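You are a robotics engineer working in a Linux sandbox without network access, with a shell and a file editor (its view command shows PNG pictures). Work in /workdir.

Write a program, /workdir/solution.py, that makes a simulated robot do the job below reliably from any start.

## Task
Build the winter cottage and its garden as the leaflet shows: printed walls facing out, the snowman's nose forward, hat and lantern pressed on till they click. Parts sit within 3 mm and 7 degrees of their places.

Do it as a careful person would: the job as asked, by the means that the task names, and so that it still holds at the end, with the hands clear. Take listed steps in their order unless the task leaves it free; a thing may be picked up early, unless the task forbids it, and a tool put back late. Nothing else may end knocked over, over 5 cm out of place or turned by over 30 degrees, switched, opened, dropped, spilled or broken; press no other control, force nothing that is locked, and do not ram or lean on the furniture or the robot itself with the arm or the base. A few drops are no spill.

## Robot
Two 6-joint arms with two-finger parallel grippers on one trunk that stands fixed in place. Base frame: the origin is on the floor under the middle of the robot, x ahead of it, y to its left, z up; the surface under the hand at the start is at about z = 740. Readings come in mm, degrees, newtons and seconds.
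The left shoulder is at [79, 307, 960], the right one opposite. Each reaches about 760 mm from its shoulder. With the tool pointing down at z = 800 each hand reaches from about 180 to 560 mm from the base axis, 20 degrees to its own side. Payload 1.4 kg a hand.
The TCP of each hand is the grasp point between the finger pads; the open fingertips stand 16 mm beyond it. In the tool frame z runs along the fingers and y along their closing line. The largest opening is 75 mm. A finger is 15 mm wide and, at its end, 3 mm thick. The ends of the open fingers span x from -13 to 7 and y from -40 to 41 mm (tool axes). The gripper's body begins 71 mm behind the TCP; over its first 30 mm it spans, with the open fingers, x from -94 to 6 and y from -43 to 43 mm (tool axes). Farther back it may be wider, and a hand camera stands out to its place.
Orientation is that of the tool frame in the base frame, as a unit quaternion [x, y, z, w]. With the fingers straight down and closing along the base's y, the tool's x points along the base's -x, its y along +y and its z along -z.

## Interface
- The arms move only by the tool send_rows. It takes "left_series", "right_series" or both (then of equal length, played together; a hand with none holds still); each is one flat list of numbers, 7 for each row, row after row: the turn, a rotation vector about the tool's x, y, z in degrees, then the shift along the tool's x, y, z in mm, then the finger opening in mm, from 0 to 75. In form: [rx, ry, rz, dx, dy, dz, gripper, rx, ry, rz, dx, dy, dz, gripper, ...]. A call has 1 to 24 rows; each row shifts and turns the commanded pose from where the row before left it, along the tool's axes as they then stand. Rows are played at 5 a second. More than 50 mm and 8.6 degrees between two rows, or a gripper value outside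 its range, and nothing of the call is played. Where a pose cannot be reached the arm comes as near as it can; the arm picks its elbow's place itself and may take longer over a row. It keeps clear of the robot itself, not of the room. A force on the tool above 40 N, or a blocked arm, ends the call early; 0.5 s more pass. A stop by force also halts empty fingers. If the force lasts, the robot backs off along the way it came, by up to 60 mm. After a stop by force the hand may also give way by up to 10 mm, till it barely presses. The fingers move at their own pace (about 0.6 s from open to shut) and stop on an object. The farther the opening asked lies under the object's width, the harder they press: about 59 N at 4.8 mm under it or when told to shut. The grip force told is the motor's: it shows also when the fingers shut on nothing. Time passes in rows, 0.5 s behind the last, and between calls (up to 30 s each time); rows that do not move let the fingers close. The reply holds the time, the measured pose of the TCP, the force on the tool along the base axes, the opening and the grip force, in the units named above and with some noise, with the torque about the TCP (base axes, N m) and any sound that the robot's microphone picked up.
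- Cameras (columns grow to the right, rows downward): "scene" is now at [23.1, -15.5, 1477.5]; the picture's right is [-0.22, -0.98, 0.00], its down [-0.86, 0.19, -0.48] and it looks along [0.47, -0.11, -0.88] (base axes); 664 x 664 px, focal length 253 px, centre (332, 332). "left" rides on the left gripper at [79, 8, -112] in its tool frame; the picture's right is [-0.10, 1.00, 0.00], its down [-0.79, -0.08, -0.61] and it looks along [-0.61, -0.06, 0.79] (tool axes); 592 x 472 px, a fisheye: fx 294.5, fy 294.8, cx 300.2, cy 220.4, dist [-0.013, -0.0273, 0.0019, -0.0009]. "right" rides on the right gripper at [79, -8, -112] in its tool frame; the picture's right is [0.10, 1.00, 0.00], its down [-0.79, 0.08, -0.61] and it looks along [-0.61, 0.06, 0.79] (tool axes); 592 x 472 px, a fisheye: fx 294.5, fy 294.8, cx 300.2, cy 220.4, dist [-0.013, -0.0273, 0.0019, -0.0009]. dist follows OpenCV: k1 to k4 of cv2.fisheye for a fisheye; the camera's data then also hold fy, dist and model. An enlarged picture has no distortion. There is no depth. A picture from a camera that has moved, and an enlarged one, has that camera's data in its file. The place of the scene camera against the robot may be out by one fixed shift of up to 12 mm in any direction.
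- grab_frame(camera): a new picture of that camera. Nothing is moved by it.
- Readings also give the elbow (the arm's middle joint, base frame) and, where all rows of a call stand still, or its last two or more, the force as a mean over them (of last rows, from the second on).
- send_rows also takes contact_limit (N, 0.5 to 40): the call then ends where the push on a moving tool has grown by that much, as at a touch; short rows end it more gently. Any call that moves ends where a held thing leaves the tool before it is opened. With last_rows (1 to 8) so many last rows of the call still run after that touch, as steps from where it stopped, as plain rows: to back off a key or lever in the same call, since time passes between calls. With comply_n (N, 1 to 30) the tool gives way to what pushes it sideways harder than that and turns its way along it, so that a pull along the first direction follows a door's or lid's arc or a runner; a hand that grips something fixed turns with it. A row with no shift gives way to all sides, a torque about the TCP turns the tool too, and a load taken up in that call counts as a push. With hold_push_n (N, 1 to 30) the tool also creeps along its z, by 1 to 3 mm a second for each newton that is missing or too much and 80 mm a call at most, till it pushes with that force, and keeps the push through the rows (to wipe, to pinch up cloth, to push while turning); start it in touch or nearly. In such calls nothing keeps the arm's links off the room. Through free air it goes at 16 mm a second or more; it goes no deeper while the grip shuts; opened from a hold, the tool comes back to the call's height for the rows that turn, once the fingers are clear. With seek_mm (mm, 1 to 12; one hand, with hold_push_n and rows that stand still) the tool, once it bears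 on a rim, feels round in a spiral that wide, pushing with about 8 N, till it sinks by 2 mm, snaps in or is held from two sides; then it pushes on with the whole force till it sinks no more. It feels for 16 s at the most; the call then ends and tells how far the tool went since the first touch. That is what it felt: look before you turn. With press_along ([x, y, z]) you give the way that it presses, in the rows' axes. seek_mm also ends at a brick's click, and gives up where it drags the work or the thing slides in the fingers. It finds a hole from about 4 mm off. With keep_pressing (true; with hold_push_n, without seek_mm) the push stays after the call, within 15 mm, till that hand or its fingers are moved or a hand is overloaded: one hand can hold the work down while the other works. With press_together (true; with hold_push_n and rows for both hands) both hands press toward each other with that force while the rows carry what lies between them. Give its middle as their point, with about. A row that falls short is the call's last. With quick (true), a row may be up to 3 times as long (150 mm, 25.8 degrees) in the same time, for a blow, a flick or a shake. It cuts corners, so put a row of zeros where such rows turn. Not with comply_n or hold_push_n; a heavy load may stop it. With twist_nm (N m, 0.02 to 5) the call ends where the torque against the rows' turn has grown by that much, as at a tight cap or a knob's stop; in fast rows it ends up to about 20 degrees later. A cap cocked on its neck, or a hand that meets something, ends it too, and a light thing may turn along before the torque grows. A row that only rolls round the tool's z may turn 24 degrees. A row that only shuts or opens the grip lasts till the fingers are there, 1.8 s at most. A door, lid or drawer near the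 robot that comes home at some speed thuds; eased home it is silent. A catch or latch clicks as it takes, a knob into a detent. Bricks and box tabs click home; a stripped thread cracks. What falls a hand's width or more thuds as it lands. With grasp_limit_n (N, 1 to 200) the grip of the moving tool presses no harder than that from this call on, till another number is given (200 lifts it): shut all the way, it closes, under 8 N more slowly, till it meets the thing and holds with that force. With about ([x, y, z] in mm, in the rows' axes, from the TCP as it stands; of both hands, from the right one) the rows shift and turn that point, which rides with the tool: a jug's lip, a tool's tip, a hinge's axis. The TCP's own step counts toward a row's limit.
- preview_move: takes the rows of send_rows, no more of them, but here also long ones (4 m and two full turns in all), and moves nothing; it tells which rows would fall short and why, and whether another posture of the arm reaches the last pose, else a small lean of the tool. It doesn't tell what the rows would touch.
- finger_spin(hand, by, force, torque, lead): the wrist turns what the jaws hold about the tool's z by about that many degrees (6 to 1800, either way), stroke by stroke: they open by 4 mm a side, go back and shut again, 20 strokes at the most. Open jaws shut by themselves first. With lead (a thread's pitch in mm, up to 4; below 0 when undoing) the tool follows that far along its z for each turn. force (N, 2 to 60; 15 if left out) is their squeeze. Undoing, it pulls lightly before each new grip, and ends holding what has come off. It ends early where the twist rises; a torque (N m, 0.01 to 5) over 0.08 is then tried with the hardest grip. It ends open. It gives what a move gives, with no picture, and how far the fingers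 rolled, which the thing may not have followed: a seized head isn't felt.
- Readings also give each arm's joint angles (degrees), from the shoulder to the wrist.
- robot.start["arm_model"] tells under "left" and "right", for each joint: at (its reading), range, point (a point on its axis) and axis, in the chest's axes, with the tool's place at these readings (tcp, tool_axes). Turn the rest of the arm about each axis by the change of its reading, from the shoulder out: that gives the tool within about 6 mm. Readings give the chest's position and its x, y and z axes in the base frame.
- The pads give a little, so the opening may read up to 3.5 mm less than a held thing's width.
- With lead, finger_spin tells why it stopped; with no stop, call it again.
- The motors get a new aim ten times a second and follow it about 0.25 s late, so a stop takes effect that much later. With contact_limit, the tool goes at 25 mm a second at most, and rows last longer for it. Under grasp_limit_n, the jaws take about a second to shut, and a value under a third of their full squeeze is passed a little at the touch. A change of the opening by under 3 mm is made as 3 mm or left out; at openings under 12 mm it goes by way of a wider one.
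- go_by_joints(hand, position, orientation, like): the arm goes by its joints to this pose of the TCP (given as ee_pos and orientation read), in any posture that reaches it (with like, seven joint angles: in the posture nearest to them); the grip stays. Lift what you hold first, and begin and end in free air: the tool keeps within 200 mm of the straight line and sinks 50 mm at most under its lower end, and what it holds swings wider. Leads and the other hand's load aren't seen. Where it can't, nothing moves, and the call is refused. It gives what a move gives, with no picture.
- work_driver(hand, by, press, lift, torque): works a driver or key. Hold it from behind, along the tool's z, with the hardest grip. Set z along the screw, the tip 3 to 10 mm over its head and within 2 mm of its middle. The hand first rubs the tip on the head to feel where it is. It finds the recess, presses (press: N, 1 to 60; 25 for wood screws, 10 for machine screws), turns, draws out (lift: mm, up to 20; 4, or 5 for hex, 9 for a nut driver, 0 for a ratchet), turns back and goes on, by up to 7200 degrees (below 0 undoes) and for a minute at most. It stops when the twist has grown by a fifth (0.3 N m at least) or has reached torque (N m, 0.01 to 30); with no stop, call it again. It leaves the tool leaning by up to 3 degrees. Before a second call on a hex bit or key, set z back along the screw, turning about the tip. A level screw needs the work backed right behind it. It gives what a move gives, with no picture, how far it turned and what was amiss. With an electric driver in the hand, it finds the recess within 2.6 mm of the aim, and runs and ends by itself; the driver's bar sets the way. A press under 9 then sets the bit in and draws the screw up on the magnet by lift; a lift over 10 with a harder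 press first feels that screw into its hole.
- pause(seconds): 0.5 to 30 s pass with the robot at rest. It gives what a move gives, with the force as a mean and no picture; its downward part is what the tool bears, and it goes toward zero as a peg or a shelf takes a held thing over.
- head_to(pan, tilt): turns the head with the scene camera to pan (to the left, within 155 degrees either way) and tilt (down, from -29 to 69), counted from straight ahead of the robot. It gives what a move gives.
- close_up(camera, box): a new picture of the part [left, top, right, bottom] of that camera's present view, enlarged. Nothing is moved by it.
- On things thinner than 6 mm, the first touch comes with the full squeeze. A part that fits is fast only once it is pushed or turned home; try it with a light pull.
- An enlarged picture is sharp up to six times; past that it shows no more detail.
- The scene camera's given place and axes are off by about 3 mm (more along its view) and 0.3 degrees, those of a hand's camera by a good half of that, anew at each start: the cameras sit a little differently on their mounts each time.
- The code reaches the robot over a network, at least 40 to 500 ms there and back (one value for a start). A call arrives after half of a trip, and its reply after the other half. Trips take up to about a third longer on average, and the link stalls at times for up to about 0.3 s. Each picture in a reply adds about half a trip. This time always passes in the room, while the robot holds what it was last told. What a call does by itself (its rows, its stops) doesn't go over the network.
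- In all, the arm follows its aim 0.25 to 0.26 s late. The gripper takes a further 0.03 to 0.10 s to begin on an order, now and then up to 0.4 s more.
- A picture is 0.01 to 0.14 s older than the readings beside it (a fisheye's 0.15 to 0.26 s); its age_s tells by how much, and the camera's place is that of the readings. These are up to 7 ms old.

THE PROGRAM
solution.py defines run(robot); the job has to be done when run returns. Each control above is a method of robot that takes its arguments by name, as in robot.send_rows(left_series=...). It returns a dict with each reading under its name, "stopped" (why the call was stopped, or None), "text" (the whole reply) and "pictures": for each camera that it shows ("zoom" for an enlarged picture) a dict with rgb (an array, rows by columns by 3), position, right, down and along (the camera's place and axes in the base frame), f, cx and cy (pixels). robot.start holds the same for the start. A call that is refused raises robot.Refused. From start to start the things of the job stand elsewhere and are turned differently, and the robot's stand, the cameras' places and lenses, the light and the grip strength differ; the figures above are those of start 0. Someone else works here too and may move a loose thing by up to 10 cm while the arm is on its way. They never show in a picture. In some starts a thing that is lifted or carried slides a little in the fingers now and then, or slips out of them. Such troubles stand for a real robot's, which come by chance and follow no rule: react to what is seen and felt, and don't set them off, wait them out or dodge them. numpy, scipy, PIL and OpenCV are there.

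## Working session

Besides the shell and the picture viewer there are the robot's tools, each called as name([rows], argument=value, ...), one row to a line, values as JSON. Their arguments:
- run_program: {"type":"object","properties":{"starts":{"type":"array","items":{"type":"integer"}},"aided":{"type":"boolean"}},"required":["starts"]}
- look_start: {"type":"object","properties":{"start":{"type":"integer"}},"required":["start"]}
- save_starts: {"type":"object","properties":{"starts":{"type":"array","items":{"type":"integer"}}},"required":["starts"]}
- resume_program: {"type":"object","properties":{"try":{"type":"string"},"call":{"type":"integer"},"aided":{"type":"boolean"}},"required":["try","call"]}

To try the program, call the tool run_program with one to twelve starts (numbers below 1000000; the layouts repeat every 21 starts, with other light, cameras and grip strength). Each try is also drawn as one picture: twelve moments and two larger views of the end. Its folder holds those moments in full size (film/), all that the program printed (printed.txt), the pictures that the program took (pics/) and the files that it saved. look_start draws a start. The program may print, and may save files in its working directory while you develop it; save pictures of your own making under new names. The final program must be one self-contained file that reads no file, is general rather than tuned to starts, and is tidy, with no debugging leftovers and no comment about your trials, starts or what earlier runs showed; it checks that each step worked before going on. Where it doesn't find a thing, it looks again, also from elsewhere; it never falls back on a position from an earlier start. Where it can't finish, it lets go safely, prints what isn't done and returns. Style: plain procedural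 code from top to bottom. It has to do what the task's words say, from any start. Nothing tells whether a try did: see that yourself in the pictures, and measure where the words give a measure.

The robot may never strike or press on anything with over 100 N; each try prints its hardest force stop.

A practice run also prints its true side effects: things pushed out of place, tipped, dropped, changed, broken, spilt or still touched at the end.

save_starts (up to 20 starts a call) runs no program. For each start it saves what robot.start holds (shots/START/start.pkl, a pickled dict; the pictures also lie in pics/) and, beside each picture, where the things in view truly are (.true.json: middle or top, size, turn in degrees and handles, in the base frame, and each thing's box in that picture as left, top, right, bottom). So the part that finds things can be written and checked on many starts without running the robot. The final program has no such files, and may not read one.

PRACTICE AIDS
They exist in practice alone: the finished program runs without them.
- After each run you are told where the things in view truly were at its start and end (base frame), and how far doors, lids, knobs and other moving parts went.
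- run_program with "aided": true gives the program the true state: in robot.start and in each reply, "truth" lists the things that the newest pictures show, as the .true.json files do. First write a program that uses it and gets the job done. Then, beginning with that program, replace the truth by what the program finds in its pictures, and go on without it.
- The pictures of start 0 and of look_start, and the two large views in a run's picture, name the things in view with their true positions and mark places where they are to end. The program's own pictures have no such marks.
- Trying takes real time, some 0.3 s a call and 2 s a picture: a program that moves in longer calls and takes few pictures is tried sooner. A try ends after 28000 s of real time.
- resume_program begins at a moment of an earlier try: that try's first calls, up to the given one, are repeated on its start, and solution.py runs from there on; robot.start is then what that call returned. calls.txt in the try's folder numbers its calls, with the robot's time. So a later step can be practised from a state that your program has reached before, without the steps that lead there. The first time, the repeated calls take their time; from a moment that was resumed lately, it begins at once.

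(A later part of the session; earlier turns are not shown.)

```bash
cd /workdir/dev; cat kin.py; cat shapes.py; cat lib.py
```

```text
# ---------------------------------------------------------------- poses and the arms' geometry

SIDE = {"left": 1.0, "right": -1.0}
JOINT_RANGE = np.array([[-148, 173], [-88, 118], [2, 175], [-88, 88], [2, 178], [-118, 118.0]])
UPPER, FORE, BEND = 264.0, np.hypot(60, 245), np.arctan2(60, 245)
REACH = 512.0
DOWN = np.diag([-1.0, 1, -1])


def rot(vector):
    """Rotation matrix of a rotation vector in radians."""
    x, y, z = vector
    a = np.sqrt(x * x + y * y + z * z)
    K = np.array([[0, -z, y], [z, 0, -x], [-y, x, 0.0]])
    if a < 1e-9:
        return np.eye(3) + K
    return np.eye(3) + np.sin(a) / a * K + (1 - np.cos(a)) / (a * a) * K @ K


def rotvec(R):
    return Rotation.from_matrix(R).as_rotvec()


def turn(axis, degrees):
    axis = np.eye(3)["xyz".index(axis)] if isinstance(axis, str) else np.asarray(axis, float)
    return rot(axis * np.radians(degrees))


def pose(R=None, p=(0, 0, 0)):
    T = np.eye(4)
    if R is not None:
        T[:3, :3] = R
    T[:3, 3] = p
    return T


def inv(T):
    return pose(T[:3, :3].T, -T[:3, :3].T @ T[:3, 3])


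def apply(T, points):
    return np.asarray(points, float) @ T[:3, :3].T + T[:3, 3]


def arm_frames(hand, q):
    """Joint points, joint axes and the tool's pose at joint angles q (degrees)."""
    s = SIDE[hand]
    points = np.array([[60, 300 * s, 919.1], [80, 300 * s, 960], [80, 300 * s, 1224], [20, 300 * s, 1469],
                       [20, 300 * s, 1543], [20, 300 * s, 1543.0]])
    axes = np.array([[0, 0, -s], [0, 1, 0], [0, 1, 0], [0, 1, 0], [-s, 0, 0], [0, 1, 0.0]])
    T = np.eye(4)
    for i in range(6):
        R = turn(axes[i], q[i])
        step = pose(R, points[i] - R @ points[i])
        points[i], axes[i] = apply(T, points[i]), T[:3, :3] @ axes[i]
        T = T @ step
    return points, axes, T @ pose(np.array([[1, 0, 0], [0, 0, -s], [0, s, 0]]), (64, 133.7 * s, 1543))


def forward(hand, q):
    return arm_frames(hand, q)[2]


def wrist_place(hand, T):
    """Tool poses as: first joint, reach and height of the fourth joint, its pitch, fifth and sixth joint."""
    s = SIDE[hand]
    wrist = T[..., :3, 3] - 44 * T[..., :3, 0] - 166.3 * T[..., :3, 2] - (60, 300 * s, 960)
    azimuth = np.arctan2(wrist[..., 1], wrist[..., 0])
    c, n = np.cos(azimuth)[..., None], np.sin(azimuth)[..., None]
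    out, aside, up = c * T[..., 0, :3] + n * T[..., 1, :3], c * T[..., 1, :3] - n * T[..., 0, :3], T[..., 2, :3]
    pitch = np.arctan2(out[..., 2], up[..., 2]) % (2 * np.pi)
    hinge = np.cos(pitch)[..., None] * out - np.sin(pitch)[..., None] * up
    return np.stack([np.degrees(-s * azimuth), np.hypot(wrist[..., 0], wrist[..., 1]) - 20 - 74 * np.sin(pitch),
                     wrist[..., 2] - 74 * np.cos(pitch), np.degrees(pitch),
                     np.degrees(np.arccos(np.clip(-s * aside[..., 2], -1, 1))),
                     np.degrees(np.arctan2(s * hinge[..., 1], hinge[..., 0]))], -1)


def joints_at(place):
    """Joint angles, elbow up, for such a place; one that is too far is drawn in at the same height."""
    q1, r, h, pitch, q5, q6 = np.moveaxis(place, -1, 0)
    r = np.minimum(r, np.sqrt(np.maximum((REACH + 2) ** 2 - h * h, 1)))
    c = np.clip((r * r + h * h - UPPER ** 2 - FORE ** 2) / (2 * UPPER * FORE), -1, 1)
    q2 = np.degrees(np.arctan2(r, h) - np.arctan2(FORE * np.sqrt(1 - c * c), UPPER + FORE * c))
    q3 = np.degrees(np.arccos(c) + BEND)
    return np.stack([q1, q2, q3, pitch - q2 - q3, q5, q6], -1)


def inverse(hand, T):
    return joints_at(wrist_place(hand, T))


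def read_pose(reply, hand):
    return pose(Rotation.from_quat(reply[hand + "_orientation"]).as_matrix(), reply[hand + "_ee_pos"])


def read_joints(reply, hand):
    return np.array(reply[hand + "_joint angles"], float)[[0, 1, 3, 4, 5, 6]]


def best_joints(reply, hand):
    """The joint angles that agree best with the rounded readings of joints, elbow and tool."""
    q = read_joints(reply, hand)
    points, axes, T = arm_frames(hand, q)
    told = read_pose(reply, hand)
    tool = np.radians(np.cross(axes, T[:3, 3] - points)).T
    elbow = np.radians(np.cross(axes, points[2] - points)).T * [1, 1, 0, 0, 0, 0]
    A = np.vstack([np.eye(6) / 0.035, tool / 0.08, elbow / 0.35])
    b = np.hstack([np.zeros(6), (told[:3, 3] - T[:3, 3]) / 0.08, (reply[hand + "_elbow"] - points[2]) / 0.35])
    return q + np.linalg.lstsq(A, b, rcond=None)[0]


# ---------------------------------------------------------------- the kit

SLOTS = {"door": (0, 0.5, 0), "back": (0, 69.5, 180), "left": (-38.5, 35, -90), "right": (38.5, 35, 90),
         "front left": (-68, -76, 0), "front right": (68, -76, 0),
         "far left": (-117, -34, -90), "far right": (117, -34, 90)}
HOLES = {"green tree": (-94, 56), "teal tree": (94, 56), "gold tree": (-78, -16), "lamp post": (-38, -38),
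         "snowman body": (70, -34)}
GATE = [(-23, -76), (23, -76)]
RECESS = (0, 35)
RACK_SLOTS = [(x, y) for x in (-52, 52) for y in (-60, -20, 20, 60)]
HOLDER_HOLES = [(-60, 55), (0, 55), (60, 55), (-60, -5), (0, -5)]
HOLDER_POSTS = [(-60, -59), (0, -59)]


def paint(form, material, x0, x1, y0, y1, z0, z1):
    inside = ((form["skin"][:, :3] >= (x0, y0, z0)) & (form["skin"][:, :3] <= (x1, y1, z1))).all(1)
    form["materials"] = np.where(inside, material, form["materials"])


def base_shape():
    marks = [loop_marks(rectangle(0, 0, 260, 180, 0), 6, 1), circle_marks(18.7, 0, RECESS, 3, -1)]
    for x, y, angle in SLOTS.values():
        marks.append(loop_marks(rectangle(x, y, *((3.6, 41) if angle % 180 else (41, 3.6)), 0), 3, -1))
    marks += [circle_marks(9.5, 0, hole, 2.5, -1) for hole in HOLES.values()]
    marks += [loop_marks(rectangle(x, y, 13, 13, 0), 2.5, -1) for x, y in GATE]
    form = shape([(box(-130, 130, -90, 90, -18, 0), "")], marks, step=7)
    paint(form, "snow", -129, 129, -89, 89, -1, 1)
    paint(form, "", -45, 45, -82, 75, -1, 1)
    for x, y in HOLES.values():
        paint(form, "", x - 11, x + 11, y - 11, y + 11, -1, 1)
        paint(form, "hole", x - 6, x + 6, y - 6, y + 6, -1, 1)
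    return form


def rack_shape():
    marks = [loop_marks(rectangle(0, 0, 190, 160, 0), 6)]
    return shape([(box(-95, 95, -80, 80, -16, 0), "")], marks, step=7)


def holder_shape():
    marks = [loop_marks(rectangle(0, 0, 170, 160, 0), 6)] + [circle_marks(9.5, 0, c, 2.5, -1) for c in HOLDER_HOLES]
    return shape([(box(-85, 85, -80, 80, -12, 0), "")], marks, step=7)


def leaflet_shape():
    sheet = rectangle(0, 148.5, 420, 297, 0)
    corners = apply(pose(turn("x", 60)), sheet)
    marks = loop_marks(sheet, 8, 1) @ np.kron(np.eye(3), turn("x", 60).T)
    return whole([solid(np.vstack([corners, corners * (1, 0, 0) + (0, 190, 0)]))], [marks], [], None, [])


def upright(outline, y):
    return [(x, y, z) for x, z in outline]


def flat_shape(outlines, edge, material, prints=()):
    """A part of 3 mm board with a tab: convex outlines, the outer edge, and printed fields on the face toward -y."""
    tab = [(-20, 0), (-20, -10), (20, -10), (20, 0)]
    pieces = [(np.array(upright(o, -1.5) + upright(o, 1.5), float), material) for o in list(outlines) + [tab]]
    marks = [loop_marks(upright(edge + tab, y)) for y in (-1.5, 1.5)]
    marks += [line_marks((x, -1.5, z), (x, 1.5, z), 1.0, trim=0.3) for x, z in edge + tab[1:3]]
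    for _, x0, x1, z0, z1 in prints:
        marks.append(loop_marks(upright([(x0, z0), (x1, z0), (x1, z1), (x0, z1)], -1.5)))
    form = shape(pieces, marks)
    if prints:
        paint(form, "blue", -39, 39, -2, -1.4, 1, 97)
    for colour, x0, x1, z0, z1 in prints:
        paint(form, "", x0 - 2, x1 + 2, -2, -1.4, z0 - 2, z1 + 2)
        paint(form, colour, x0 + 3, x1 - 3, -2, -1.4, z0 + 3, z1 - 3)
    return form


def wall_shape(outline, prints):
    return flat_shape([outline], outline, "", prints)


def fence_shape():
    pickets = [[(x + 4, 0), (x + 4, 26.5), (x, 30.5), (x - 4, 26.5), (x - 4, 0)] for x in range(30, -31, -12)]
    rails = [[(-34, z0), (34, z0), (34, z1), (-34, z1)] for z0, z1 in ((0, 7), (16, 21))]
    edge = [(34, 0)]
    for picket in pickets:
        edge += [(picket[0][0], 21)] + picket[1:4] + [(picket[4][0], 21)]
    return flat_shape(pickets + rails, edge + [(-34, 0)], "white")


def roof_shape():
    pieces, marks = [(box(-9, 9, -9, 9, 44, 75), "")], []
    for s in (-1, 1):
        section = [(0, 53.1), (51 * s, 2.1), (48.9 * s, 0), (0, 48.9)]
        pieces.append((np.array(upright(section, -46) + upright(section, 46)), "purple"))
        marks += [line_marks((x, -46, z), (x, 46, z)) for x, z in section[1:3]]
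        marks += [line_marks(*upright(ends, y)) for y in (-46, 46) for ends in (section[:2], section[2:])]
        marks += [line_marks((9 * s, y, 45), (9 * s, y, 75)) for y in (-9, 9)]
    form = shape(pieces, marks + [loop_marks(rectangle(0, 0, 18, 18, 75))], step=4)
    paint(form, "", -16, 16, -47, 47, 0, 76)
    paint(form, "white", -7, 7, -45, -10, 46, 54)
    paint(form, "white", -7, 7, 10, 45, 46, 54)
    form["materials"][form["skin"][:, 5] < 0.3] = ""
    return form


def ball(r, centre, z0, z1, height=None):
    """Profile of a ball between two heights."""
    a = np.linspace(*np.arcsin(np.clip((np.array([z0, z1]) - centre) / (height or r), -0.995, 0.995)), 8)
    return list(zip(r * np.cos(a), centre + (height or r) * np.sin(a)))


def tube(r, z0, z1):
    return [(r, z0), (r, z1)]


def tree_shape(colour, radius, height):
    cone = [(radius - 1.2, 17), (radius - 0.2, 22), (5.4, height - 11), (0.5, height)]
    return turned_shape([(tube(9, 0, 13), ""), (tube(5, 13, 17), ""), (cone, colour)],
                        [(9, 0), (9, 13), (radius - 1.2, 17)], step=2.5)


def head_shape():
    nose = apply(pose(turn("x", 90), (0, 0, 8.3)), np.vstack([ring(2.2, 10.5, 8), ring(0.5, 17, 8)]))
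    marks = [line_marks((2.1 * s, -11, 8.3), (0.5 * s, -17, 8.3), 0.5) for s in (-1, 1)]
    form = turned_shape([(ball(11, 8.5, 0, 17), "white")], [(7, 17), (2.4, 17)], [(nose, "orange")], marks, 1.0)
    paint(form, "", -3.5, 3.5, -3.5, 3.5, -1, 18)
    for x in (-4.2, 4.2):
        paint(form, "black", x - 0.7, x + 0.7, -12, -5, 11.4, 12.8)
    paint(form, "black", -1.6, 1.6, -1.6, 1.6, -1, 18)
    return form


def gate_post_shape():
    marks = [loop_marks(rectangle(0, 0, 12, 12, z), 1.5) for z in (0, 44)]
    marks += [line_marks((x, y, 0), (x, y, 44)) for x in (-6, 6) for y in (-6, 6)]
    return turned_shape([(ball(4.5, 48, 44, 52.5), "white")], [], [(box(-6, 6, -6, 6, 0, 44), "red")], marks)


def kit_shapes():
    gable = [(40, 0), (40, 58), (0, 98), (-40, 58), (-40, 0)]
    side = [(32.5, 0), (32.5, 56.5), (-32.5, 56.5), (-32.5, 0)]
    return {
        "base": base_shape(), "rack": rack_shape(), "holder": holder_shape(), "leaflet": leaflet_shape(),
        "door gable": wall_shape(gable, [("red", -13.5, 13.5, 0.5, 45)]),
        "window gable": wall_shape(gable, [("yellow", -31, -7, 17, 45), ("yellow", 7, 31, 17, 45)]),
        "side wall": wall_shape(side, [("yellow", -14.5, 14.5, 16, 44)]),
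        "fence": fence_shape(), "roof": roof_shape(), "gate post": gate_post_shape(), "snowman head": head_shape(),
        "green tree": tree_shape("green", 16, 97), "teal tree": tree_shape("teal", 14, 79),
        "gold tree": tree_shape("gold", 12, 61),
        "tea light": turned_shape([(tube(18, 0, 17), "white"), ([(2, 17), (4, 24), (3, 30), (0.5, 36)], "orange")],
                                  [(18, 0), (18, 17)]),
        "snowman body": turned_shape([(tube(9, 0, 13), "white"), (ball(14.3, 25.5, 13, 37), "white"),
                                      (tube(9.6, 37, 39.5), "red"), (tube(2, 39.5, 63.5), "")],
                                     [(9, 0), (9.6, 37), (9.6, 39.5), (2, 63.5)]),
        "lamp post": turned_shape([(tube(9, 0, 13), "black"), ([(5.2, 13), (5.2, 25), (3.3, 30)], "black"),
                                   (tube(3.3, 30, 62), "black"), (tube(4.7, 62, 64.5), "black"),
                                   (tube(2, 64.5, 70), "black")], [(9, 0), (9, 13), (4.7, 62), (4.7, 64.5), (2, 70)]),
        "hat": turned_shape([(tube(10.5, 0, 1.6), "black"), ([(6.6, 1.6), (7, 13.5)], "black")],
                            [(10.5, 0), (10.5, 1.6), (7, 13.5)], step=1.5),
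        "lantern": turned_shape([(tube(7, 0, 9), "yellow"), ([(7, 9), (7.8, 14)], "yellow"),
                                 ([(8.8, 14), (8.8, 15), (1.5, 21)], "black")], [(7, 0), (3, 0), (7.8, 14), (8.8, 14)], step=1.5)}


def finger_corners(sign, opening):
    tip = [(16, -3, 3), (-4, -22, 6), (-30, -46, 13)]
    root = [(-30, -46, 13), (-52, -94, 23), (-70, -94, 23)]
    return [np.array([(x, sign * (opening / 2 + y), z) for z, back, thick in rows for x in (back, 7)
                      for y in (0, thick)], float) for rows in (tip, root)]


def hand_shape(hand, opening):
    y = 8 * SIDE[hand]
    pieces = finger_corners(-1, opening) + finger_corners(1, opening)
    pieces += [box(-94, 6, -43, 43, -88, -66), np.vstack([ring(30, z, 8, (-44, 0)) for z in (-145, -88)]),
               box(-20, 72, y - 8, y + 8, -128, -117)]
    return whole([solid(corners) for corners in pieces], [], [], None, [])
import json,glob,pickle,os
_d='/workdir/dev/'
for _f in ['head','kin','geo','vis','shapes','find','survey','arm','room','plan','look','act','dev']:
    exec(compile(open(_d+_f+'.py').read(),_d+_f+'.py','exec'))
np.set_printoptions(precision=2,suppress=True,linewidth=170)
def load(fn):
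    p=json.load(open(fn.replace('.png','.json')))
    p['rgb']=cv2.imread(fn)[...,::-1].copy()
    return p
def draw(view,marks,S=2,col=(0,255,0),im=None):
    if im is None: im=cv2.resize(view['rgb'].astype(np.uint8)[...,::-1],None,fx=S,fy=S,interpolation=cv2.INTER_CUBIC)
    uv=(project(view,marks[:,:3])+0.5)*S-0.5
    for u,v in uv:
        if 0<=u<im.shape[1]-1 and 0<=v<im.shape[0]-1: im[int(v+.5),int(u+.5)]=col
    return im
def runpics(run):
    """pair log entries with their picture files"""
    L=pickle.load(open(run+'/log.pkl','rb'))
    fs=[f for f in sorted(glob.glob(run+'/pics/*.png')) if not os.path.basename(f).startswith('000')]
    out=[];k=0;last=None
    for tag,r,c in L:
        if 'right_ee_pos' in r: last=r
        for cam in r['pictures']:
            while True:
                p=load(fs[k]);k+=1
                if np.allclose(p['position'],r['pictures'][cam]['position']) and fs[k-1].endswith(cam+'.png'): break
            out.append((tag,cam,p,last,c,fs[k-1]))
    return out
def rectify(v,O,ax,up,x0,x1,z0,z1,S,grid=10,gamma=0.7):
    a=np.arange(x0,x1,1/S);z=np.arange(z1,z0,-1/S);A,Z=np.meshgrid(a,z)
    X=np.array(O,float)+A[...,None]*np.array(ax,float)+Z[...,None]*np.array(up,float)
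    im=sample(v['rgb'],project(v,X));im=(255*(im/255)**gamma).astype(np.uint8)[...,::-1].copy()
    for t in range(-200,200,grid):
        y=int((z1-t)*S);x=int((t-x0)*S)
        cv2.putText(im,str(t),(0,y),0,0.3,(0,255,255));cv2.putText(im,str(t),(x,im.shape[0]-2),0,0.3,(0,255,255))
        for u in range(-200,200,grid): cv2.circle(im,(int((u-x0)*S),y),1,(0,255,0),-1)
    return im
def hcat(ims):
    H=max(i.shape[0] for i in ims)
    return np.hstack([np.pad(i,((0,H-i.shape[0]),(0,0),(0,0))) for i in ims])
def vcat(ims):
    W=max(i.shape[1] for i in ims)
    return np.vstack([np.pad(i,((0,0),(0,W-i.shape[1]),(0,0))) for i in ims])
def layout(i):
    d={}
    for c in ['scene','left','right']:
        for th in json.load(open(f'/workdir/shots/{i}/pics/000_{c}.true.json'))['things']:
            d[(th['name'],tuple(th['centre']))]=th
    return list(d.values())
def survey_views(i):
    d=glob.glob(f'/workdir/runs/0[01][04]_start{i}')[0]
    return mosaic([make_view(load(f)) for f in sorted(glob.glob(d+'/pics/*zoom.png'))]),make_view(load(sorted(glob.glob(d+'/pics/*scene.png'))[-1]))
```

```bash
cd /workdir/dev; cat geo.py vis.py
```

```text
# ---------------------------------------------------------------- shapes

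def solid(points):
    """A convex piece: its faces as half-spaces, and a sphere around it."""
    points = np.asarray(points, float)
    faces = np.unique(ConvexHull(points).equations.round(5), axis=0)
    centre = (points.min(0) + points.max(0)) / 2
    return {"normals": faces[:, :3], "offsets": faces[:, 3], "centre": centre, "corners": points,
            "radius": np.linalg.norm(points - centre, axis=1).max()}


def box(x0, x1, y0, y1, z0, z1):
    return np.array([[x, y, z] for x in (x0, x1) for y in (y0, y1) for z in (z0, z1)], float)


def ring(r, z, n=24, centre=(0, 0)):
    a = np.arange(n) * 2 * np.pi / n
    return np.stack([centre[0] + r * np.cos(a), centre[1] + r * np.sin(a), np.full(n, float(z))], 1)


def line_marks(a, b, step=2.0, bright=(0, 0, 0), trim=0.6):
    """Points along a straight edge, as rows of: point, tangent, way to the brighter side (zero if unknown)."""
    a, b = np.asarray(a, float), np.asarray(b, float)
    length = np.linalg.norm(b - a)
    n = max(2, int(round(length / step)))
    trim = min(trim, length / 4)
    t = (b - a) / length
    points = a + np.outer(trim + (np.arange(n) + 0.5) / n * (length - 2 * trim), t)
    return np.hstack([points, np.tile(t, (n, 1)), np.tile(bright, (n, 1))])


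def loop_marks(corners, step=2.0, bright=0):
    """Edges of a closed outline; for a level, counter-clockwise one, bright is +1 inside or -1 outside."""
    corners = np.asarray(corners, float)
    marks = []
    for a, b in zip(corners, np.roll(corners, -1, 0)):
        inward = np.cross([0, 0, 1], b - a) / np.linalg.norm(b - a)
        marks.append(line_marks(a, b, step, bright * inward))
    return np.vstack(marks)


def circle_marks(r, z, centre=(0, 0), step=2.0, bright=0):
    n = max(16, int(2 * np.pi * r / step))
    out = ring(1, 0, n)
    return np.hstack([ring(r, z, n, centre), np.cross([0, 0, 1], out), -bright * out])


def rectangle(cx, cy, lx, ly, z):
    return [(cx - lx / 2, cy - ly / 2, z), (cx + lx / 2, cy - ly / 2, z),
            (cx + lx / 2, cy + ly / 2, z), (cx - lx / 2, cy + ly / 2, z)]


def surface_points(corners, step):
    """Points with normals spread over the faces of a convex piece."""
    hull = ConvexHull(corners)
    rows = []
    for triangle, face in zip(hull.simplices, hull.equations):
        a, b, c = hull.points[triangle]
        n = int(np.ceil(max(np.linalg.norm(b - a), np.linalg.norm(c - a), np.linalg.norm(c - b)) / step * 1.5))
        i, j = np.nonzero(np.add.outer(np.arange(n + 1), np.arange(n + 1)) <= n)
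        points = a + np.outer(i / n, b - a) + np.outer(j / n, c - a)
        rows.append(np.hstack([points, np.tile(face[:3], (len(i), 1))]))
    rows = np.vstack(rows)
    return rows[np.unique(np.round(rows[:, :3] / step + 0.21), axis=0, return_index=True)[1]]


def whole(solids, marks, contour, skin, materials):
    corners = np.vstack([piece["corners"] for piece in solids])
    centre = (corners.min(0) + corners.max(0)) / 2
    return {"solids": solids, "marks": np.vstack([np.zeros((0, 9))] + list(marks)), "skin": skin,
            "contour": np.array(contour, float).reshape(-1, 4), "materials": np.array(materials, "U6"),
            "corners": corners, "centre": centre, "radius": np.linalg.norm(corners - centre, axis=1).max()}


def shape(pieces, marks=(), contour=(), step=3.0):
    """pieces: (corners of a convex piece, its material); marks: edges; contour: profile of the round faces."""
    solids = [solid(corners) for corners, _ in pieces]
    skin, materials = [], []
    for corners, material in pieces:
        rows = surface_points(corners, step)
        rows = rows[distance_to(solids, rows[:, :3] + 0.4 * rows[:, 3:]) > 0]
        skin.append(rows)
        materials += [material] * len(rows)
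    return whole(solids, marks, contour, np.vstack(skin), materials)


def turned_shape(sections, circles, pieces=(), marks=(), step=2.0):
    """A round part. sections: convex (radius, height) profiles with materials; circles: its sharp rims."""
    contour, pieces = [], list(pieces)
    for profile, material in sections:
        pieces.append((np.vstack([ring(r, z, 20) for r, z in profile]), material))
        for (r0, z0), (r1, z1) in zip(profile, profile[1:]):
            length = np.hypot(r1 - r0, z1 - z0)
            n = max(1, int(round(length / 1.2)))
            for t in (np.arange(n) + 0.5) / n:
                contour.append((r0 + t * (r1 - r0), z0 + t * (z1 - z0), (z1 - z0) / length, (r0 - r1) / length))
    marks = list(marks) + [circle_marks(r, z, step=1.4) for r, z in circles]
    return shape(pieces, marks, contour, step)


def joined(members):
    """One shape made of several (shape, pose)."""
    marks, skin, solids = [], [], []
    for form, T in members:
        R = T[:3, :3].T
        marks.append(np.hstack([apply(T, form["marks"][:, :3]), form["marks"][:, 3:6] @ R, form["marks"][:, 6:] @ R]))
        skin.append(np.hstack([apply(T, form["skin"][:, :3]), form["skin"][:, 3:] @ R]))
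        solids += [solid(apply(T, piece["corners"])) for piece in form["solids"]]
    return whole(solids, marks, [], np.vstack(skin), np.hstack([form["materials"] for form, _ in members]))


def distance_to(solids, points):
    """Distance of each point from the nearest piece (negative inside; never too large)."""
    best = np.full(len(points), np.inf)
    for piece in solids:
        best = np.minimum(best, (points @ piece["normals"].T + piece["offsets"]).max(1))
    return best


def hidden(solids, eye, points, grow):
    """Which points are hidden from the eye by the pieces, these grown by so many mm."""
    out = np.zeros(len(points), bool)
    rays = points - eye
    squares = (rays * rays).sum(1)
    for piece in solids:
        t = np.clip(rays @ (piece["centre"] - eye) / squares, 0, 1)
        near = np.linalg.norm(eye + t[:, None] * rays - piece["centre"], axis=1) < piece["radius"] + abs(grow)
        near = np.nonzero(near & ~out)[0]
        if len(near) == 0:
            continue
        start = piece["normals"] @ eye + piece["offsets"] - grow
        slope = rays[near] @ piece["normals"].T
        slope[np.abs(slope) < 1e-9] = 1e-9
        t = -start / slope
        enter = np.where(slope < 0, t, 0).max(1)
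        leave = np.where(slope > 0, t, 1).min(1)
        out[near] = np.maximum(enter, 0) < np.minimum(leave, 1)
    return out


def covered(screens, eye, points):
    """screens: (shape, pose, margin) of everything that may stand in the way."""
    out = np.zeros(len(points), bool)
    rays = points - eye
    squares = (rays * rays).sum(1)
    for form, T, margin in screens:
        middle = apply(T, form["centre"]) - eye
        t = np.clip(rays @ middle / squares, 0, 1)
        near = np.nonzero(~out & (np.linalg.norm(t[:, None] * rays - middle, axis=1) < form["radius"] + abs(margin)))[0]
        if len(near):
            back = inv(T)
            out[near] = hidden(form["solids"], apply(back, eye), apply(back, points[near]), margin)
    return out


def visible_marks(form, T, eye, screens=()):
    """The edges of a shape at pose T that the eye sees, in the base frame."""
    local = apply(inv(T), eye)
    marks = [form["marks"]]
    if len(form["contour"]):
        r, z, nr, nz = form["contour"].T
        c = (nr * r + nz * (z - local[2])) / np.maximum(nr * np.hypot(local[0], local[1]), 1e-9)
        ok = np.abs(c) < 0.98
        for sign in (-1, 1):
            a = np.arctan2(local[1], local[0]) + sign * np.arccos(c[ok])
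            points = np.stack([r[ok] * np.cos(a), r[ok] * np.sin(a), z[ok]], 1)
            tangents = np.cross(np.stack([nr[ok] * np.cos(a), nr[ok] * np.sin(a), nz[ok]], 1), points - local)
            tangents /= np.linalg.norm(tangents, axis=1, keepdims=True)
            marks.append(np.hstack([points, tangents, 0 * points]))
    marks = np.vstack(marks)
    marks = marks[~hidden(form["solids"], local, marks[:, :3], -0.08)]
    marks = np.hstack([apply(T, marks[:, :3]), marks[:, 3:6] @ T[:3, :3].T, marks[:, 6:] @ T[:3, :3].T])
    return marks[~covered(screens, eye, marks[:, :3])]


# ---------------------------------------------------------------- pictures

def make_view(picture):
    """A picture with its camera: T holds the camera's right, down, along and place."""
    axes = np.array([picture["right"], picture["down"], picture["along"]], float).T
    rgb = np.asarray(picture["rgb"], np.float32)
    return {"T": pose(Rotation.from_matrix(axes).as_matrix(), picture["position"]), "rgb": rgb, "f": picture["f"],
            "fy": picture.get("fy", picture["f"]), "cx": picture["cx"], "cy": picture["cy"],
            "dist": picture["dist"] if picture.get("model") == "fisheye" else None}


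def project(view, points):
    x, y, z = np.moveaxis(apply(inv(view["T"]), points), -1, 0)
    if view["dist"] is None:
        scale = 1 / np.maximum(z, 1.0)
    else:
        r = np.maximum(np.hypot(x, y), 1e-9)
        t = np.minimum(np.arctan2(r, z), 1.5)
        k = view["dist"]
        scale = t * (1 + t * t * (k[0] + t * t * (k[1] + t * t * (k[2] + t * t * k[3])))) / r
    return np.stack([view["cx"] + view["f"] * x * scale, view["cy"] + view["fy"] * y * scale], -1) - PIXEL_CENTRE


def in_picture(view, uv, margin=3):
    height, width = view["rgb"].shape[:2]
    ok = (uv[..., 0] > margin) & (uv[..., 0] < width - 1 - margin) & (uv[..., 1] > margin)
    ok &= uv[..., 1] < height - 1 - margin
    if view["dist"] is not None:
        ok &= np.hypot(uv[..., 0] - view["cx"], uv[..., 1] - view["cy"]) < 285
    return ok


def sample(image, uv):
    uv = np.asarray(uv, np.float32)
    return cv2.remap(image, uv[..., 0], uv[..., 1], cv2.INTER_LINEAR, borderMode=cv2.BORDER_REPLICATE)


def shifted(T, pivot, twist):
    """The pose T, shifted by twist[:3] and turned by twist[3:] about the pivot."""
    R = rot(twist[3:])
    return pose(R, pivot + twist[:3] - R @ pivot) @ T


def spread(shift, degrees, R=np.eye(3)):
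    """Covariance of a pose that is unsure by these mm and degrees along the axes R."""
    cov = np.zeros((6, 6))
    cov[:3, :3] = R @ np.diag(np.broadcast_to(shift, 3) ** 2.0) @ R.T
    cov[3:, 3:] = R @ np.diag(np.radians(np.broadcast_to(degrees, 3)) ** 2) @ R.T
    return cov


def picture_edges(view, marks, pivot):
    """Where the edge points fall in the picture, their normals, and how they move with a twist about the pivot."""
    uv = project(view, marks[:, :3])
    flow = np.stack([project(view, marks[:, :3] + 0.1 * e) - uv for e in np.eye(3)], 2) * 10
    tangent = np.einsum("nij,nj->ni", flow, marks[:, 3:6])
    length = np.linalg.norm(tangent, axis=1)
    scale = np.linalg.norm(flow, axis=(1, 2)) / np.sqrt(2)
    normal = np.stack([-tangent[:, 1], tangent[:, 0]], 1) / np.maximum(length, 1e-9)[:, None]
    side = np.sign(np.einsum("ni,nij,nj->n", normal, flow, marks[:, 6:]))
    normal[side < 0] *= -1
    motion = np.concatenate([flow, np.cross((marks[:, :3] - pivot)[:, None, :], flow)], 2)
    ok = in_picture(view, uv) & (length > 0.25 * scale)
    return {"uv": uv[ok], "normal": normal[ok], "signed": side[ok] != 0, "motion": motion[ok], "scale": scale[ok]}


def edge_maps(rgb, shrink):
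    """Edge strength (0 to 1) across 8 directions, then of a rise in brightness along 16."""
    tone = np.log(cv2.GaussianBlur(rgb, (0, 0), 0.7) + 30)
    tone = cv2.resize(tone, None, fx=1 / shrink, fy=1 / shrink, interpolation=cv2.INTER_AREA)
    tone = cv2.transform(tone, 2.2 * np.eye(3) - 0.4)
    gx, gy = (cv2.Sobel(tone, cv2.CV_32F, *d, scale=0.25) for d in ((1, 0), (0, 1)))
    xx, xy, yy, lx, ly = (cv2.transform(a, np.full((1, 3), 1 / 3)) for a in (gx * gx, gx * gy, gy * gy, gx, gy))
    maps = []
    for k in range(24):
        c, s = float(np.cos(k * np.pi / 8)), float(np.sin(k * np.pi / 8))
        along = np.sqrt(np.abs(s * s * xx - 2 * c * s * xy + c * c * yy))
        if k < 8:
            e = np.maximum(np.sqrt(np.abs(c * c * xx + 2 * c * s * xy + s * s * yy)) - along, 0)
        else:
            e = np.maximum(-c * lx - s * ly - along, 0)
        maps.append(cv2.GaussianBlur(e * e / (e * e + (0.1 if k < 8 else 0.25) ** 2), (0, 0), 0.8))
    return np.array(maps)


def coarse_search(views, edges, cov):
    """The twist within the covariance that lays most edge points on edges of the pictures."""
    rng = np.random.default_rng(0)
    sizes, axes = np.linalg.eigh(cov)
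    root = axes * np.sqrt(sizes.clip(0))
    parts = []
    for view, e in zip(views, edges):
        if len(e["uv"]) < 5:
            continue
        keep = rng.permutation(len(e["uv"]))[:220]
        k = np.round(np.arctan2(e["normal"][keep, 1], e["normal"][keep, 0]) * 8 / np.pi).astype(int)
        motion = (e["motion"][keep] @ root).astype(np.float32)
        reach = np.sqrt((motion ** 2).sum((1, 2)).mean())
        low = np.maximum(e["uv"].min(0) - 3 * reach - 16, 0).astype(int)
        high = (e["uv"].max(0) + 3 * reach + 16).astype(int)
        parts.append((view["rgb"][low[1]:high[1], low[0]:high[0]], (e["uv"][keep] - low).astype(np.float32), motion,
                      np.where(e["signed"][keep], 8 + k % 16, k % 8), reach, {}))
    if not parts:
        return np.zeros(6)
    width, best = 1.0, np.zeros((1, 6))
    for count in (2500, 900, 600, 500, 400):
        tries = best[rng.integers(len(best), size=count)] + width * rng.standard_normal((count, 6))
        tries[:len(best)] = best
        score = -0.006 * (tries ** 2).sum(1)
        for rgb, uv, motion, channel, reach, maps in parts:
            least = np.log2(max(rgb.shape) / 450)
            shrink = int(2 ** np.clip(np.round(max(least, np.log2(reach * width / 3.5 + 1e-6))), 0, 3))
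            if shrink not in maps:
                maps[shrink] = edge_maps(rgb, shrink)
            at = (uv[:, :, None] + motion @ tries.T.astype(np.float32) + 0.5) / shrink
            u = np.clip(at[:, 0].astype(int), 0, maps[shrink].shape[2] - 1)
            v = np.clip(at[:, 1].astype(int), 0, maps[shrink].shape[1] - 1)
            score += maps[shrink][channel[:, None], v, u].sum(0) / sum(len(p[1]) for p in parts)
        best = tries[np.argsort(-score)[:max(4, count // 80)]]
        width *= 0.42
    return root @ best[0]


def nearest_edges(view, e, reach):
    """For each edge point, the distance along its normal to the best edge within reach, and that edge's strength."""
    steps = np.arange(-np.ceil(reach) - 1.5, np.ceil(reach) + 1.6, 0.5)
    along = e["normal"][:, ::-1] * [1, -1]
    line = e["uv"][:, None] + steps[None, :, None] * e["normal"][:, None]
    profile = sum(sample(view["rgb"], line + t * along[:, None]) for t in (-1, 0, 1)) / 3
    profile = gaussian_filter1d(profile, 1.2, axis=1, mode="nearest")
    rise = (profile[:, 2:] - profile[:, :-2]) / (profile.mean(1, keepdims=True) + 30)
    strength = np.where(e["signed"][:, None], np.maximum(rise.mean(2), 0), np.sqrt(rise.mean(2) ** 2 + 5 * rise.var(2)))
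    steps = steps[1:-1]
    peak = (strength[:, 1:-1] >= strength[:, :-2]) & (strength[:, 1:-1] > strength[:, 2:])
    worth = peak * strength[:, 1:-1] / (strength[:, 1:-1] + 0.06) * np.exp(-0.5 * (steps[1:-1] / (0.8 * reach)) ** 2)
    k = worth.argmax(1) + 1
    a, b, c = (strength[np.arange(len(k)), k + d] for d in (-1, 0, 1))
    offset = steps[k] + 0.25 * (a - c) / np.minimum(a - 2 * b + c, -1e-9)
    return np.clip(offset, -reach - 1, reach + 1), np.where(worth.max(1) > 0, b, 0)


def fit(views, find_marks, T, pivot, cov, search=True):
    """Fits edges to pictures, starting at pose T with the covariance cov about the pivot.

    find_marks(view, T) gives the visible edge points. Returns the pose, its covariance and the share of points on edges.
    """
    pivot = np.asarray(pivot, float)
    twist = np.zeros(6)
    if search:
        edges = [picture_edges(view, find_marks(view, T), pivot) for view in views]
        twist = coarse_search(views, edges, cov)
    prior = np.linalg.inv(cov + 1e-12 * np.eye(6))
    for reach in (4, 3, 2.5, 2, 2):
        now = shifted(T, pivot, twist)
        rows, offsets, weights, units = [np.zeros((0, 6))], [[]], [[]], [[]]
        for view in views:
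            e = picture_edges(view, find_marks(view, now), pivot + twist[:3])
            if len(e["uv"]) < 5:
                continue
            unit = max(1.0, 0.22 * np.median(e["scale"]))
            offset, strength = nearest_edges(view, e, reach * unit)
            rows.append(np.einsum("ni,nij->nj", e["normal"], e["motion"]) / unit)
            offsets.append(offset / unit)
            weights.append(strength ** 2 / (strength ** 2 + np.where(e["signed"], 0.05, 0.02) ** 2))
            units.append(np.full(len(offset), min(1.0, 150 / len(offset))))
        rows, offsets, weights, units = np.vstack(rows), np.hstack(offsets), np.hstack(weights), np.hstack(units)
        step = np.zeros(6)
        for _ in range(4):
            left = offsets - rows @ step
            w = units * weights / (1 + (left / (0.25 * reach)) ** 2) ** 2
            info = rows.T @ (w[:, None] * rows) + prior
            step = np.linalg.solve(info, rows.T @ (w * offsets) - prior @ twist)
        twist = twist + step
    share = float(np.mean(weights * (np.abs(offsets - rows @ step) < 1.0))) if len(rows) else 0.0
    return {"T": shifted(T, pivot, twist), "cov": np.linalg.inv(info), "share": share, "count": len(rows),
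            "twist": twist, "surprise": float(np.sqrt(twist @ prior @ twist))}


def mosaic(views):
    """Joins enlarged pictures, taken from one place, into one view."""
    f = max(view["f"] for view in views)
    spans = np.array([(np.array([[0, 0], view["rgb"].shape[1::-1]]) - (view["cx"], view["cy"])) * f / view["f"]
                      for view in views])
    low = np.floor(spans[:, 0].min(0))
    size = tuple(int(n) for n in spans[:, 1].max(0) - low)
    rgb = np.zeros(size[::-1] + (3,), np.float32)
    for view, span in zip(views, spans):
        k = f / view["f"]
        shift = span[0] - low + (k - 1) * PIXEL_CENTRE
        cv2.warpAffine(view["rgb"], np.array([[k, 0, shift[0]], [0, k, shift[1]]]), size, rgb, cv2.INTER_LINEAR,
                       cv2.BORDER_TRANSPARENT)
    return {"T": views[0]["T"], "rgb": rgb, "f": f, "fy": f, "cx": -low[0], "cy": -low[1], "dist": None}
```

```bash
cd /workdir/dev; cat find.py survey.py; cat /tmp/pl.py
```

```text
# ---------------------------------------------------------------- finding things by their colours

COLOURS = {  # log of red and of blue over green, and of brightness, against the table's wood; then their spreads
    "black": (-0.12, 0.23, -1.15, 0.09, 0.13, 0.6), "blue": (-0.4, 0.39, -0.45, 0.12, 0.11, 0.45),
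    "gold": (0.04, -0.35, -0.29, 0.06, 0.11, 0.35), "green": (-0.38, -0.03, -0.72, 0.11, 0.11, 0.45),
    "hole": (-0.06, 0.12, -0.8, 0.12, 0.16, 0.5), "orange": (0.35, -0.45, -0.2, 0.2, 0.2, 0.45),
    "purple": (0.35, 0.71, -0.53, 0.12, 0.15, 0.45),
    "red": (0.75, 0.2, -0.8, 0.22, 0.2, 0.6), "snow": (-0.18, 0.29, 0.62, 0.06, 0.07, 0.18),
    "teal": (-0.64, 0.24, -0.47, 0.14, 0.1, 0.45), "white": (-0.12, 0.2, 0.15, 0.08, 0.09, 0.55),
    "wood": (0, 0, -0.1, 0.06, 0.07, 0.4), "yellow": (0.07, -0.62, -0.2, 0.09, 0.2, 0.55)}
AREA = (150, 780, -580, 440)


def grid(x0, x1, y0, y1, step, z=0.0):
    x, y = np.meshgrid(np.arange(x0, x1 + 0.01, step), np.arange(y0, y1 + 0.01, step), indexing="ij")
    return np.stack([x, y, np.full(x.shape, float(z))], -1)


def wood_colour(view):
    uv = project(view, grid(220, 700, -480, 260, 5, TABLE))
    rgb = sample(view["rgb"], uv)[in_picture(view, uv)]
    wood = (rgb[:, 0] > 1.25 * rgb[:, 2]) & (rgb[:, 1] > 1.1 * rgb[:, 2]) & (rgb[:, 0] > rgb[:, 1]) & (rgb[:, 1] > 40)
    return np.median(rgb[wood], 0) if wood.sum() > 10 else np.array([148.0, 120, 88])


def likeness(view, points, materials):
    """How much the picture looks like the material at each point (0 to 1); points has two leading axes."""
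    if "wood" not in view:
        view["wood"] = wood_colour(view)
    uv = project(view, points)
    tone = np.log((sample(view["rgb"], uv) + 10) / (view["wood"] + 10))
    hue = np.stack([tone[..., 0] - tone[..., 1], tone[..., 2] - tone[..., 1], tone.mean(-1)], -1)
    colour = np.array([COLOURS[m] for m in materials])
    return in_picture(view, uv) / (1 + (((hue - colour[:, :3]) / colour[:, 3:]) ** 2).sum(-1) ** 2 / 16)


def colour_match(view, form, T, screens=(), shifts=np.zeros((1, 3))):
    """For each shift of the pose: how far the shape shows its colours, and how far they end at its outline."""
    rng = np.random.default_rng(0)
    eye = view["T"][:3, 3]
    local = apply(inv(T), eye)
    way = local - form["skin"][:, :3]
    way /= np.linalg.norm(way, axis=1, keepdims=True)
    facing = (way * form["skin"][:, 3:]).sum(1)
    picked = np.nonzero((form["materials"] != "") & (facing > rng.uniform(0.1, 0.9, len(facing))))[0]
    picked = np.hstack([rng.permutation(picked[form["materials"][picked] == material])[:200]
                        for material in np.unique(form["materials"])])
    picked = picked[~hidden(form["solids"], local, form["skin"][picked, :3], -0.4)]
    inner, way, materials = form["skin"][picked, :3], way[picked], form["materials"][picked]
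    aside = np.cross(way, rng.standard_normal(way.shape))
    rim = 2.5 + 0.06 * form["radius"]
    outer = inner + 2 * rim * aside / np.linalg.norm(aside, axis=1, keepdims=True)
    beside = ~hidden(form["solids"], local, outer - 300 * way, 0.5 * rim)
    inner, outer = apply(T, inner), apply(T, outer)
    seen = ~covered(screens, eye, inner) & in_picture(view, project(view, inner))
    if seen.sum() < max(6, 0.3 * len(seen)):
        return np.zeros(len(shifts))
    beside = rng.permutation(np.nonzero(beside & seen & ~covered(screens, eye, outer))[0])[:70]
    score, total = 0, 0
    for material in np.unique(materials[seen]):
        own = np.nonzero(seen & (materials == material))[0]
        weight = len(own) ** 0.3
        score = score + weight * likeness(view, inner[own[:60]] + shifts[:, None], [material]).mean(1)
        total += weight
    spill = likeness(view, outer[beside] + shifts[:, None], materials[beside]).mean(1) if len(beside) else 0.3
    return score / total * (1 - spill) * (0.6 + 0.4 * seen.mean())


def colour_spots(view, material, size, height, screens, count):
    """The places where a blob of this material and size shows best. height(points) is its level, or 0 to skip."""
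    step = max(2.0, size / 5)
    points = grid(*AREA, step)
    points[..., 2] = height(points)
    image = np.where(points[..., 2] > 0, likeness(view, points, [material]), 0).astype(np.float32)
    image = cv2.GaussianBlur(image, (0, 0), 0.3 * size / step) - 0.6 * cv2.GaussianBlur(image, (0, 0), size / step)
    peak = (image >= cv2.dilate(image, np.ones((2 * int(0.5 * size / step) + 1,) * 2))) & (image > 0.04)
    spots = points[peak][np.argsort(-image[peak])[:300]]
    return spots[~covered(screens, view["T"][:3, 3], spots)][:count]


def match_near(view, form, poses, reach, screens):
    """The best of these poses, each shifted by up to reach mm: (score, pose)."""
    shifts = grid(-reach, reach, -reach, reach, reach / 3).reshape(-1, 3)
    found = []
    for T in poses:
        scores = colour_match(view, form, T, screens, shifts)
        found.append((scores.max(), pose(None, shifts[scores.argmax()]) @ T))
    return max(found, key=lambda entry: entry[0])


def onto_spot(view, form, material, T, spot):
    """The pose T, shifted level till its patches of this material lie in the line of sight to the spot."""
    rows = form["skin"][form["materials"] == material]
    ray = spot - view["T"][:3, 3]
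    weights = np.maximum(-rows[:, 3:] @ T[:3, :3].T @ ray, 1e-3)
    middle = apply(T, np.average(rows[:, :3], 0, weights))
    return pose(None, spot + ray * (middle[2] - spot[2]) / ray[2] - middle) @ T


def fit_shape(views, form, T, cov, screens=(), search=True):
    return fit(views, lambda view, now: visible_marks(form, now, view["T"][:3, 3], screens), T,
               apply(T, form["centre"]), cov, search)


def heading(T):
    return np.degrees(np.arctan2(T[1, 0], T[0, 0]))


def find_board(view, form, material, size, anchor, z, yaws):
    """Finds a board, with what stands in it, by a blob of a material that lies at the anchor."""
    found = [(0.0, None)]
    for spot in colour_spots(view, material, size, lambda _: z + anchor[2], (), 5):
        poses = [pose(turn("z", yaw), spot) @ pose(None, -np.array(anchor, float)) for yaw in yaws]
        score, T = match_near(view, form, poses, 0.5 * size, ())
        found.append(match_near(view, form, [T @ pose(turn("z", a)) for a in (-6, -3, 0, 3, 6)], 0.15 * size, ()))
    return max(found, key=lambda entry: entry[0])


# ---------------------------------------------------------------- what stands where

BOARDS = {"base": 18, "rack": 16, "holder": 12}
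HOLDER_DEPTH = 7
RESTS = {  # the telling colour, the size of its blob, and the ways a part may rest: its turn about x and about y
    "tea light": ("white", 36, [(0, 0), (0, 90), (0, 135)]),
    "roof": ("purple", 90, [(0, 0), (90, 0), (0, 135)]),
    "green tree": ("green", 34, [(0, 0), (0, 99)]), "teal tree": ("teal", 30, [(0, 0), (0, 99)]),
    "gold tree": ("gold", 24, [(0, 0), (0, 102)]),
    "snowman body": ("red", 14, [(0, 0), (0, 77)]), "lamp post": ("black", 18, [(0, 0), (0, 92)]),
    "lantern": ("yellow", 14, [(0, 83), (0, 0)]),
    "snowman head": ("white", 22, [(0, 0), (0, 180), (0, 90), (-90, 0)]),
    "hat": ("black", 18, [(0, 0), (0, 180), (0, 106)]),
    "gate post": ("red", 20, [(0, 90), (0, 0)]), "fence": ("white", 40, [(90, 0), (-90, 0)]),
    "side wall": ("blue", 55, [(-90, 0)]), "door gable": ("blue", 70, [(-90, 0)]),
    "window gable": ("blue", 70, [(-90, 0)])}
ROUND = ("tea light", "green tree", "teal tree", "gold tree", "snowman body", "lamp post", "lantern", "hat")


def add_thing(cell, name, kind, T, on=None):
    cell["things"][name] = {"kind": kind, "form": cell["forms"][kind], "T": T, "on": on, "done": False}


def standing(cell, but=()):
    """The things whose place is known and that no hand holds."""
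    return {name: thing for name, thing in cell["things"].items()
            if name not in but and thing["T"] is not None and thing["on"] not in SIDE}


def screens_of(cell, but=(), margin=1.0):
    return [(thing["form"], thing["T"], -0.2 if name in BOARDS else margin)
            for name, thing in standing(cell, but).items()]


def ground(cell, points):
    """The height of the table or board under each point."""
    z = np.full(np.shape(points)[:-1], TABLE)
    for name, thing in standing(cell).items():
        if name in BOARDS:
            local = np.abs(apply(inv(thing["T"]), points)[..., :2])
            z = np.where((local < thing["form"]["corners"].max(0)[:2]).all(-1), thing["T"][2, 3], z)
    return z


def at_rest(form, R, z):
    return pose(R, (0, 0, z - (form["corners"] @ R[2]).min()))


def on_table(cell, view, spot, size, screens):
    """Whether a spot lies on the base or amid this table's wood, rather than on the leaflet or at a neighbour's."""
    if ground(cell, spot) > TABLE:
        return True
    around = ring(min(0.6 * size + 12, 50), spot[2], 36, spot[:2])
    around = around[~covered(screens, view["T"][:3, 3], around) & in_picture(view, project(view, around))]
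    return size > 50 or len(around) > 8 and np.mean(likeness(view, around[None], ["wood"]) > 0.3) > 0.5


def find_part(cell, view, name, screens=()):
    """Looks for a part all over a view: (score, pose, what it stands in)."""
    thing = cell["things"][name]
    form, (material, size, rests) = thing["form"], RESTS[thing["kind"]]
    screens = list(screens) + screens_of(cell, [name], 2.0)
    turns = [turn("x", a) @ turn("y", b) for a, b in rests]
    patch = form["skin"][form["materials"] == material, :3].mean(0)
    level = apply(at_rest(form, turns[0], 0), patch)[2]
    snow = TABLE + BOARDS["base"] if material == "white" else np.inf
    spots = colour_spots(view, material, size, lambda p: (ground(cell, p) + level) * (ground(cell, p) < snow), screens, 30)
    reach = max(size, form["radius"])
    found = []
    for spot in [spot for spot in spots if on_table(cell, view, spot, size, screens)][:4]:
        for R in turns:
            yaws = [0] if thing["kind"] in ROUND and abs(R[2, 2]) > 0.99 else range(0, 360, 20)
            start = at_rest(form, R, spot[2] - level)
            poses = [onto_spot(view, form, material, pose(turn("z", yaw)) @ start, spot) for yaw in yaws]
            score, T = match_near(view, form, poses, 0.25 * reach, screens)
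            poses = [shifted(T, apply(T, form["centre"]), np.radians([0, 0, 0, 0, 0, a])) for a in (0, -7, 7)]
            score, T = match_near(view, form, poses[:len(yaws)], 0.08 * reach, screens)
            T[2, 3] += ground(cell, apply(T, form["centre"])) + level - spot[2]
            found.append((score, T, None, 1.0 if R is turns[0] else 0.75))
    if thing["kind"] in HOLES:
        for x, y in HOLDER_HOLES:
            T = cell["things"]["holder"]["T"] @ pose(None, (x, y, -HOLDER_DEPTH))
            found.append(match_near(view, form, [T], 1.5, screens) + ("holder", 1.2))
    judged = [(0.0, None, None)]
    for score, T, on, habit in sorted(found, key=lambda entry: -entry[0] * entry[3])[:5]:
        if score > max(0.15, judged[0][0]):
            tilt = 0.2 if abs(T[2, 2]) > 0.99 else 2
            edges = fit_shape([view], form, T, spread((1.5, 1.5, 0.3), (tilt, tilt, 6)), screens)
            score = colour_match(view, form, edges["T"], screens)[0] * (0.2 + edges["share"]) * habit
            judged = sorted(judged + [(score, edges["T"], on)], key=lambda entry: -entry[0])
    return judged[0]


def find_base(cell, view):
    form = cell["forms"]["base"]
    score, T = find_board(view, form, "snow", 150, (0, 0, 0), TABLE + BOARDS["base"], range(0, 360, 10))
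    if T is None:
        return None
    fits = [fit_shape([view], form, T @ pose(turn("z", a)), spread(8, (0.3, 0.3, 3))) for a in (0, 180)]
    best = fit_shape([view], form, max(fits, key=lambda f: f["share"])["T"], spread(8, (0.3, 0.3, 1)), search=False)
    return best["T"] if best["share"] > 0.5 else None


def find_rack(cell, view):
    """Finds the rack, and tells the walls in it apart by their prints."""
    forms = cell["forms"]
    kinds = ["side wall", "side wall", "door gable", "window gable"] + ["fence"] * 4
    slots = [pose(None, (x, y, 0)) for x, y in RACK_SLOTS]
    filled = joined([(forms["rack"], np.eye(4))] + [(forms[kind], T) for kind, T in zip(kinds, slots)])
    score, T = find_board(view, filled, "blue", 100, (-52, 10, 35), TABLE + BOARDS["rack"], range(-140, -39, 10))
    if T is None:
        return
    T = fit_shape([view], filled, T, spread((5, 5, 0.3), (0.2, 0.2, 2)))["T"]
    add_thing(cell, "rack", "rack", T)
    for i, slot in enumerate(slots):
        if i < 4:
            screens = screens_of(cell)
            kinds[i] = max(WALLS, key=lambda kind: colour_match(view, forms[kind], T @ slot, screens)[0]
                           + 0.25 * (kind == kinds[i]))
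        number = " %d" % kinds[:i + 1].count(kinds[i]) if kinds[i] in ("side wall", "fence") else ""
        add_thing(cell, kinds[i] + number, kinds[i], T @ slot, "rack")


WALLS = ("side wall", "door gable", "window gable")


def find_holder(cell, view):
    forms = cell["forms"]
    holes = [pose(None, (x, y, -HOLDER_DEPTH)) for x, y in HOLDER_POSTS]
    filled = joined([(forms["holder"], np.eye(4))] + [(forms["gate post"], T) for T in holes])
    anchor = HOLDER_POSTS[0] + (18,)
    score, T = find_board(view, filled, "red", 20, anchor, TABLE + BOARDS["holder"], range(-170, -9, 8))
    if T is not None:
        T = fit_shape([view], filled, T, spread((2, 2, 0.3), (0.2, 0.2, 2.5)))["T"]
        add_thing(cell, "holder", "holder", T)
        for i, hole in enumerate(holes):
            add_thing(cell, "gate post %d" % (i + 1), "gate post", T @ hole, "holder")


def find_leaflet(cell, view):
    form, screens = cell["forms"]["leaflet"], screens_of(cell)
    back = apply(cell["things"]["base"]["T"], cell["forms"]["base"]["corners"])[:, 0].max()
    fits = [fit_shape([view], form, pose(turn("z", -93), (back + x, y, TABLE)), spread((25, 30, 0.5), (0.5, 0.5, 6)), screens)
            for x in (50, 120) for y in (-160, -90, -20, 50)]
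    T = max(fits, key=lambda found: found["share"])["T"]
    add_thing(cell, "leaflet", "leaflet", fit_shape([view], form, T, spread((8, 8, 0.5), (0.5, 0.5, 2)), screens)["T"])
import sys,time;sys.path.insert(0,'/workdir/dev')
from lib import *
F=kit_shapes();C=pickle.load(open('/tmp/cells.pkl','rb'));GR={}
start=pickle.load(open('/workdir/shots/0/start.pkl','rb'))
def mk(i):
    cell={'forms':F,'things':{},'grips':GR,'arms':{h:new_arm(start,h) for h in SIDE}}
    for k,(kind,T,on) in C[i].items(): add_thing(cell,k,kind,T,on)
    ys=np.hstack([apply(t['T'],t['form']['corners'])[:,1] for t in standing(cell).values()])
    cell['band']=(ys.min()-25,ys.max()+25)
    return cell
if __name__=='__main__':
  for i in (map(int,sys.argv[1:]) if len(sys.argv)>1 else range(20)):
    cell=mk(i);s='%d:'%i;t=time.time()
    for name,on,P in building_steps():
        th=cell['things'][name];goal=cell['things'][on]['T']@P
        s+=' '+''.join(w[:2] for w in name.split())+'='
        if th['T'] is None: s+='?'
        for leg in range(4 if th['T'] is not None else 0):
            m=plan_move(cell,name,goal)
            if m is None:
                maps=room_maps(cell,[name]);g,_=grips_of(cell,th['kind'])
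                s+='NONE(%d,%d)'%tuple(np.isfinite(grip_costs(cell,th['kind'],T,GRIPS[th['kind']][2]+9,maps,g)[0]).sum() for T in (th['T'],goal));break
            z=(inv(th['T'])@m['tool'])[2,:3]
            s+='%s%.0f/%.0f'%(m['hand'][0].upper(),np.degrees(np.arctan2(z[0],-z[2])),m['cost'])
            th['T']=m['to']
            if m['on']=='goal': break
            s+='>'
        th['T']=goal
    print(s,'%.0fs'%(time.time()-t))
```

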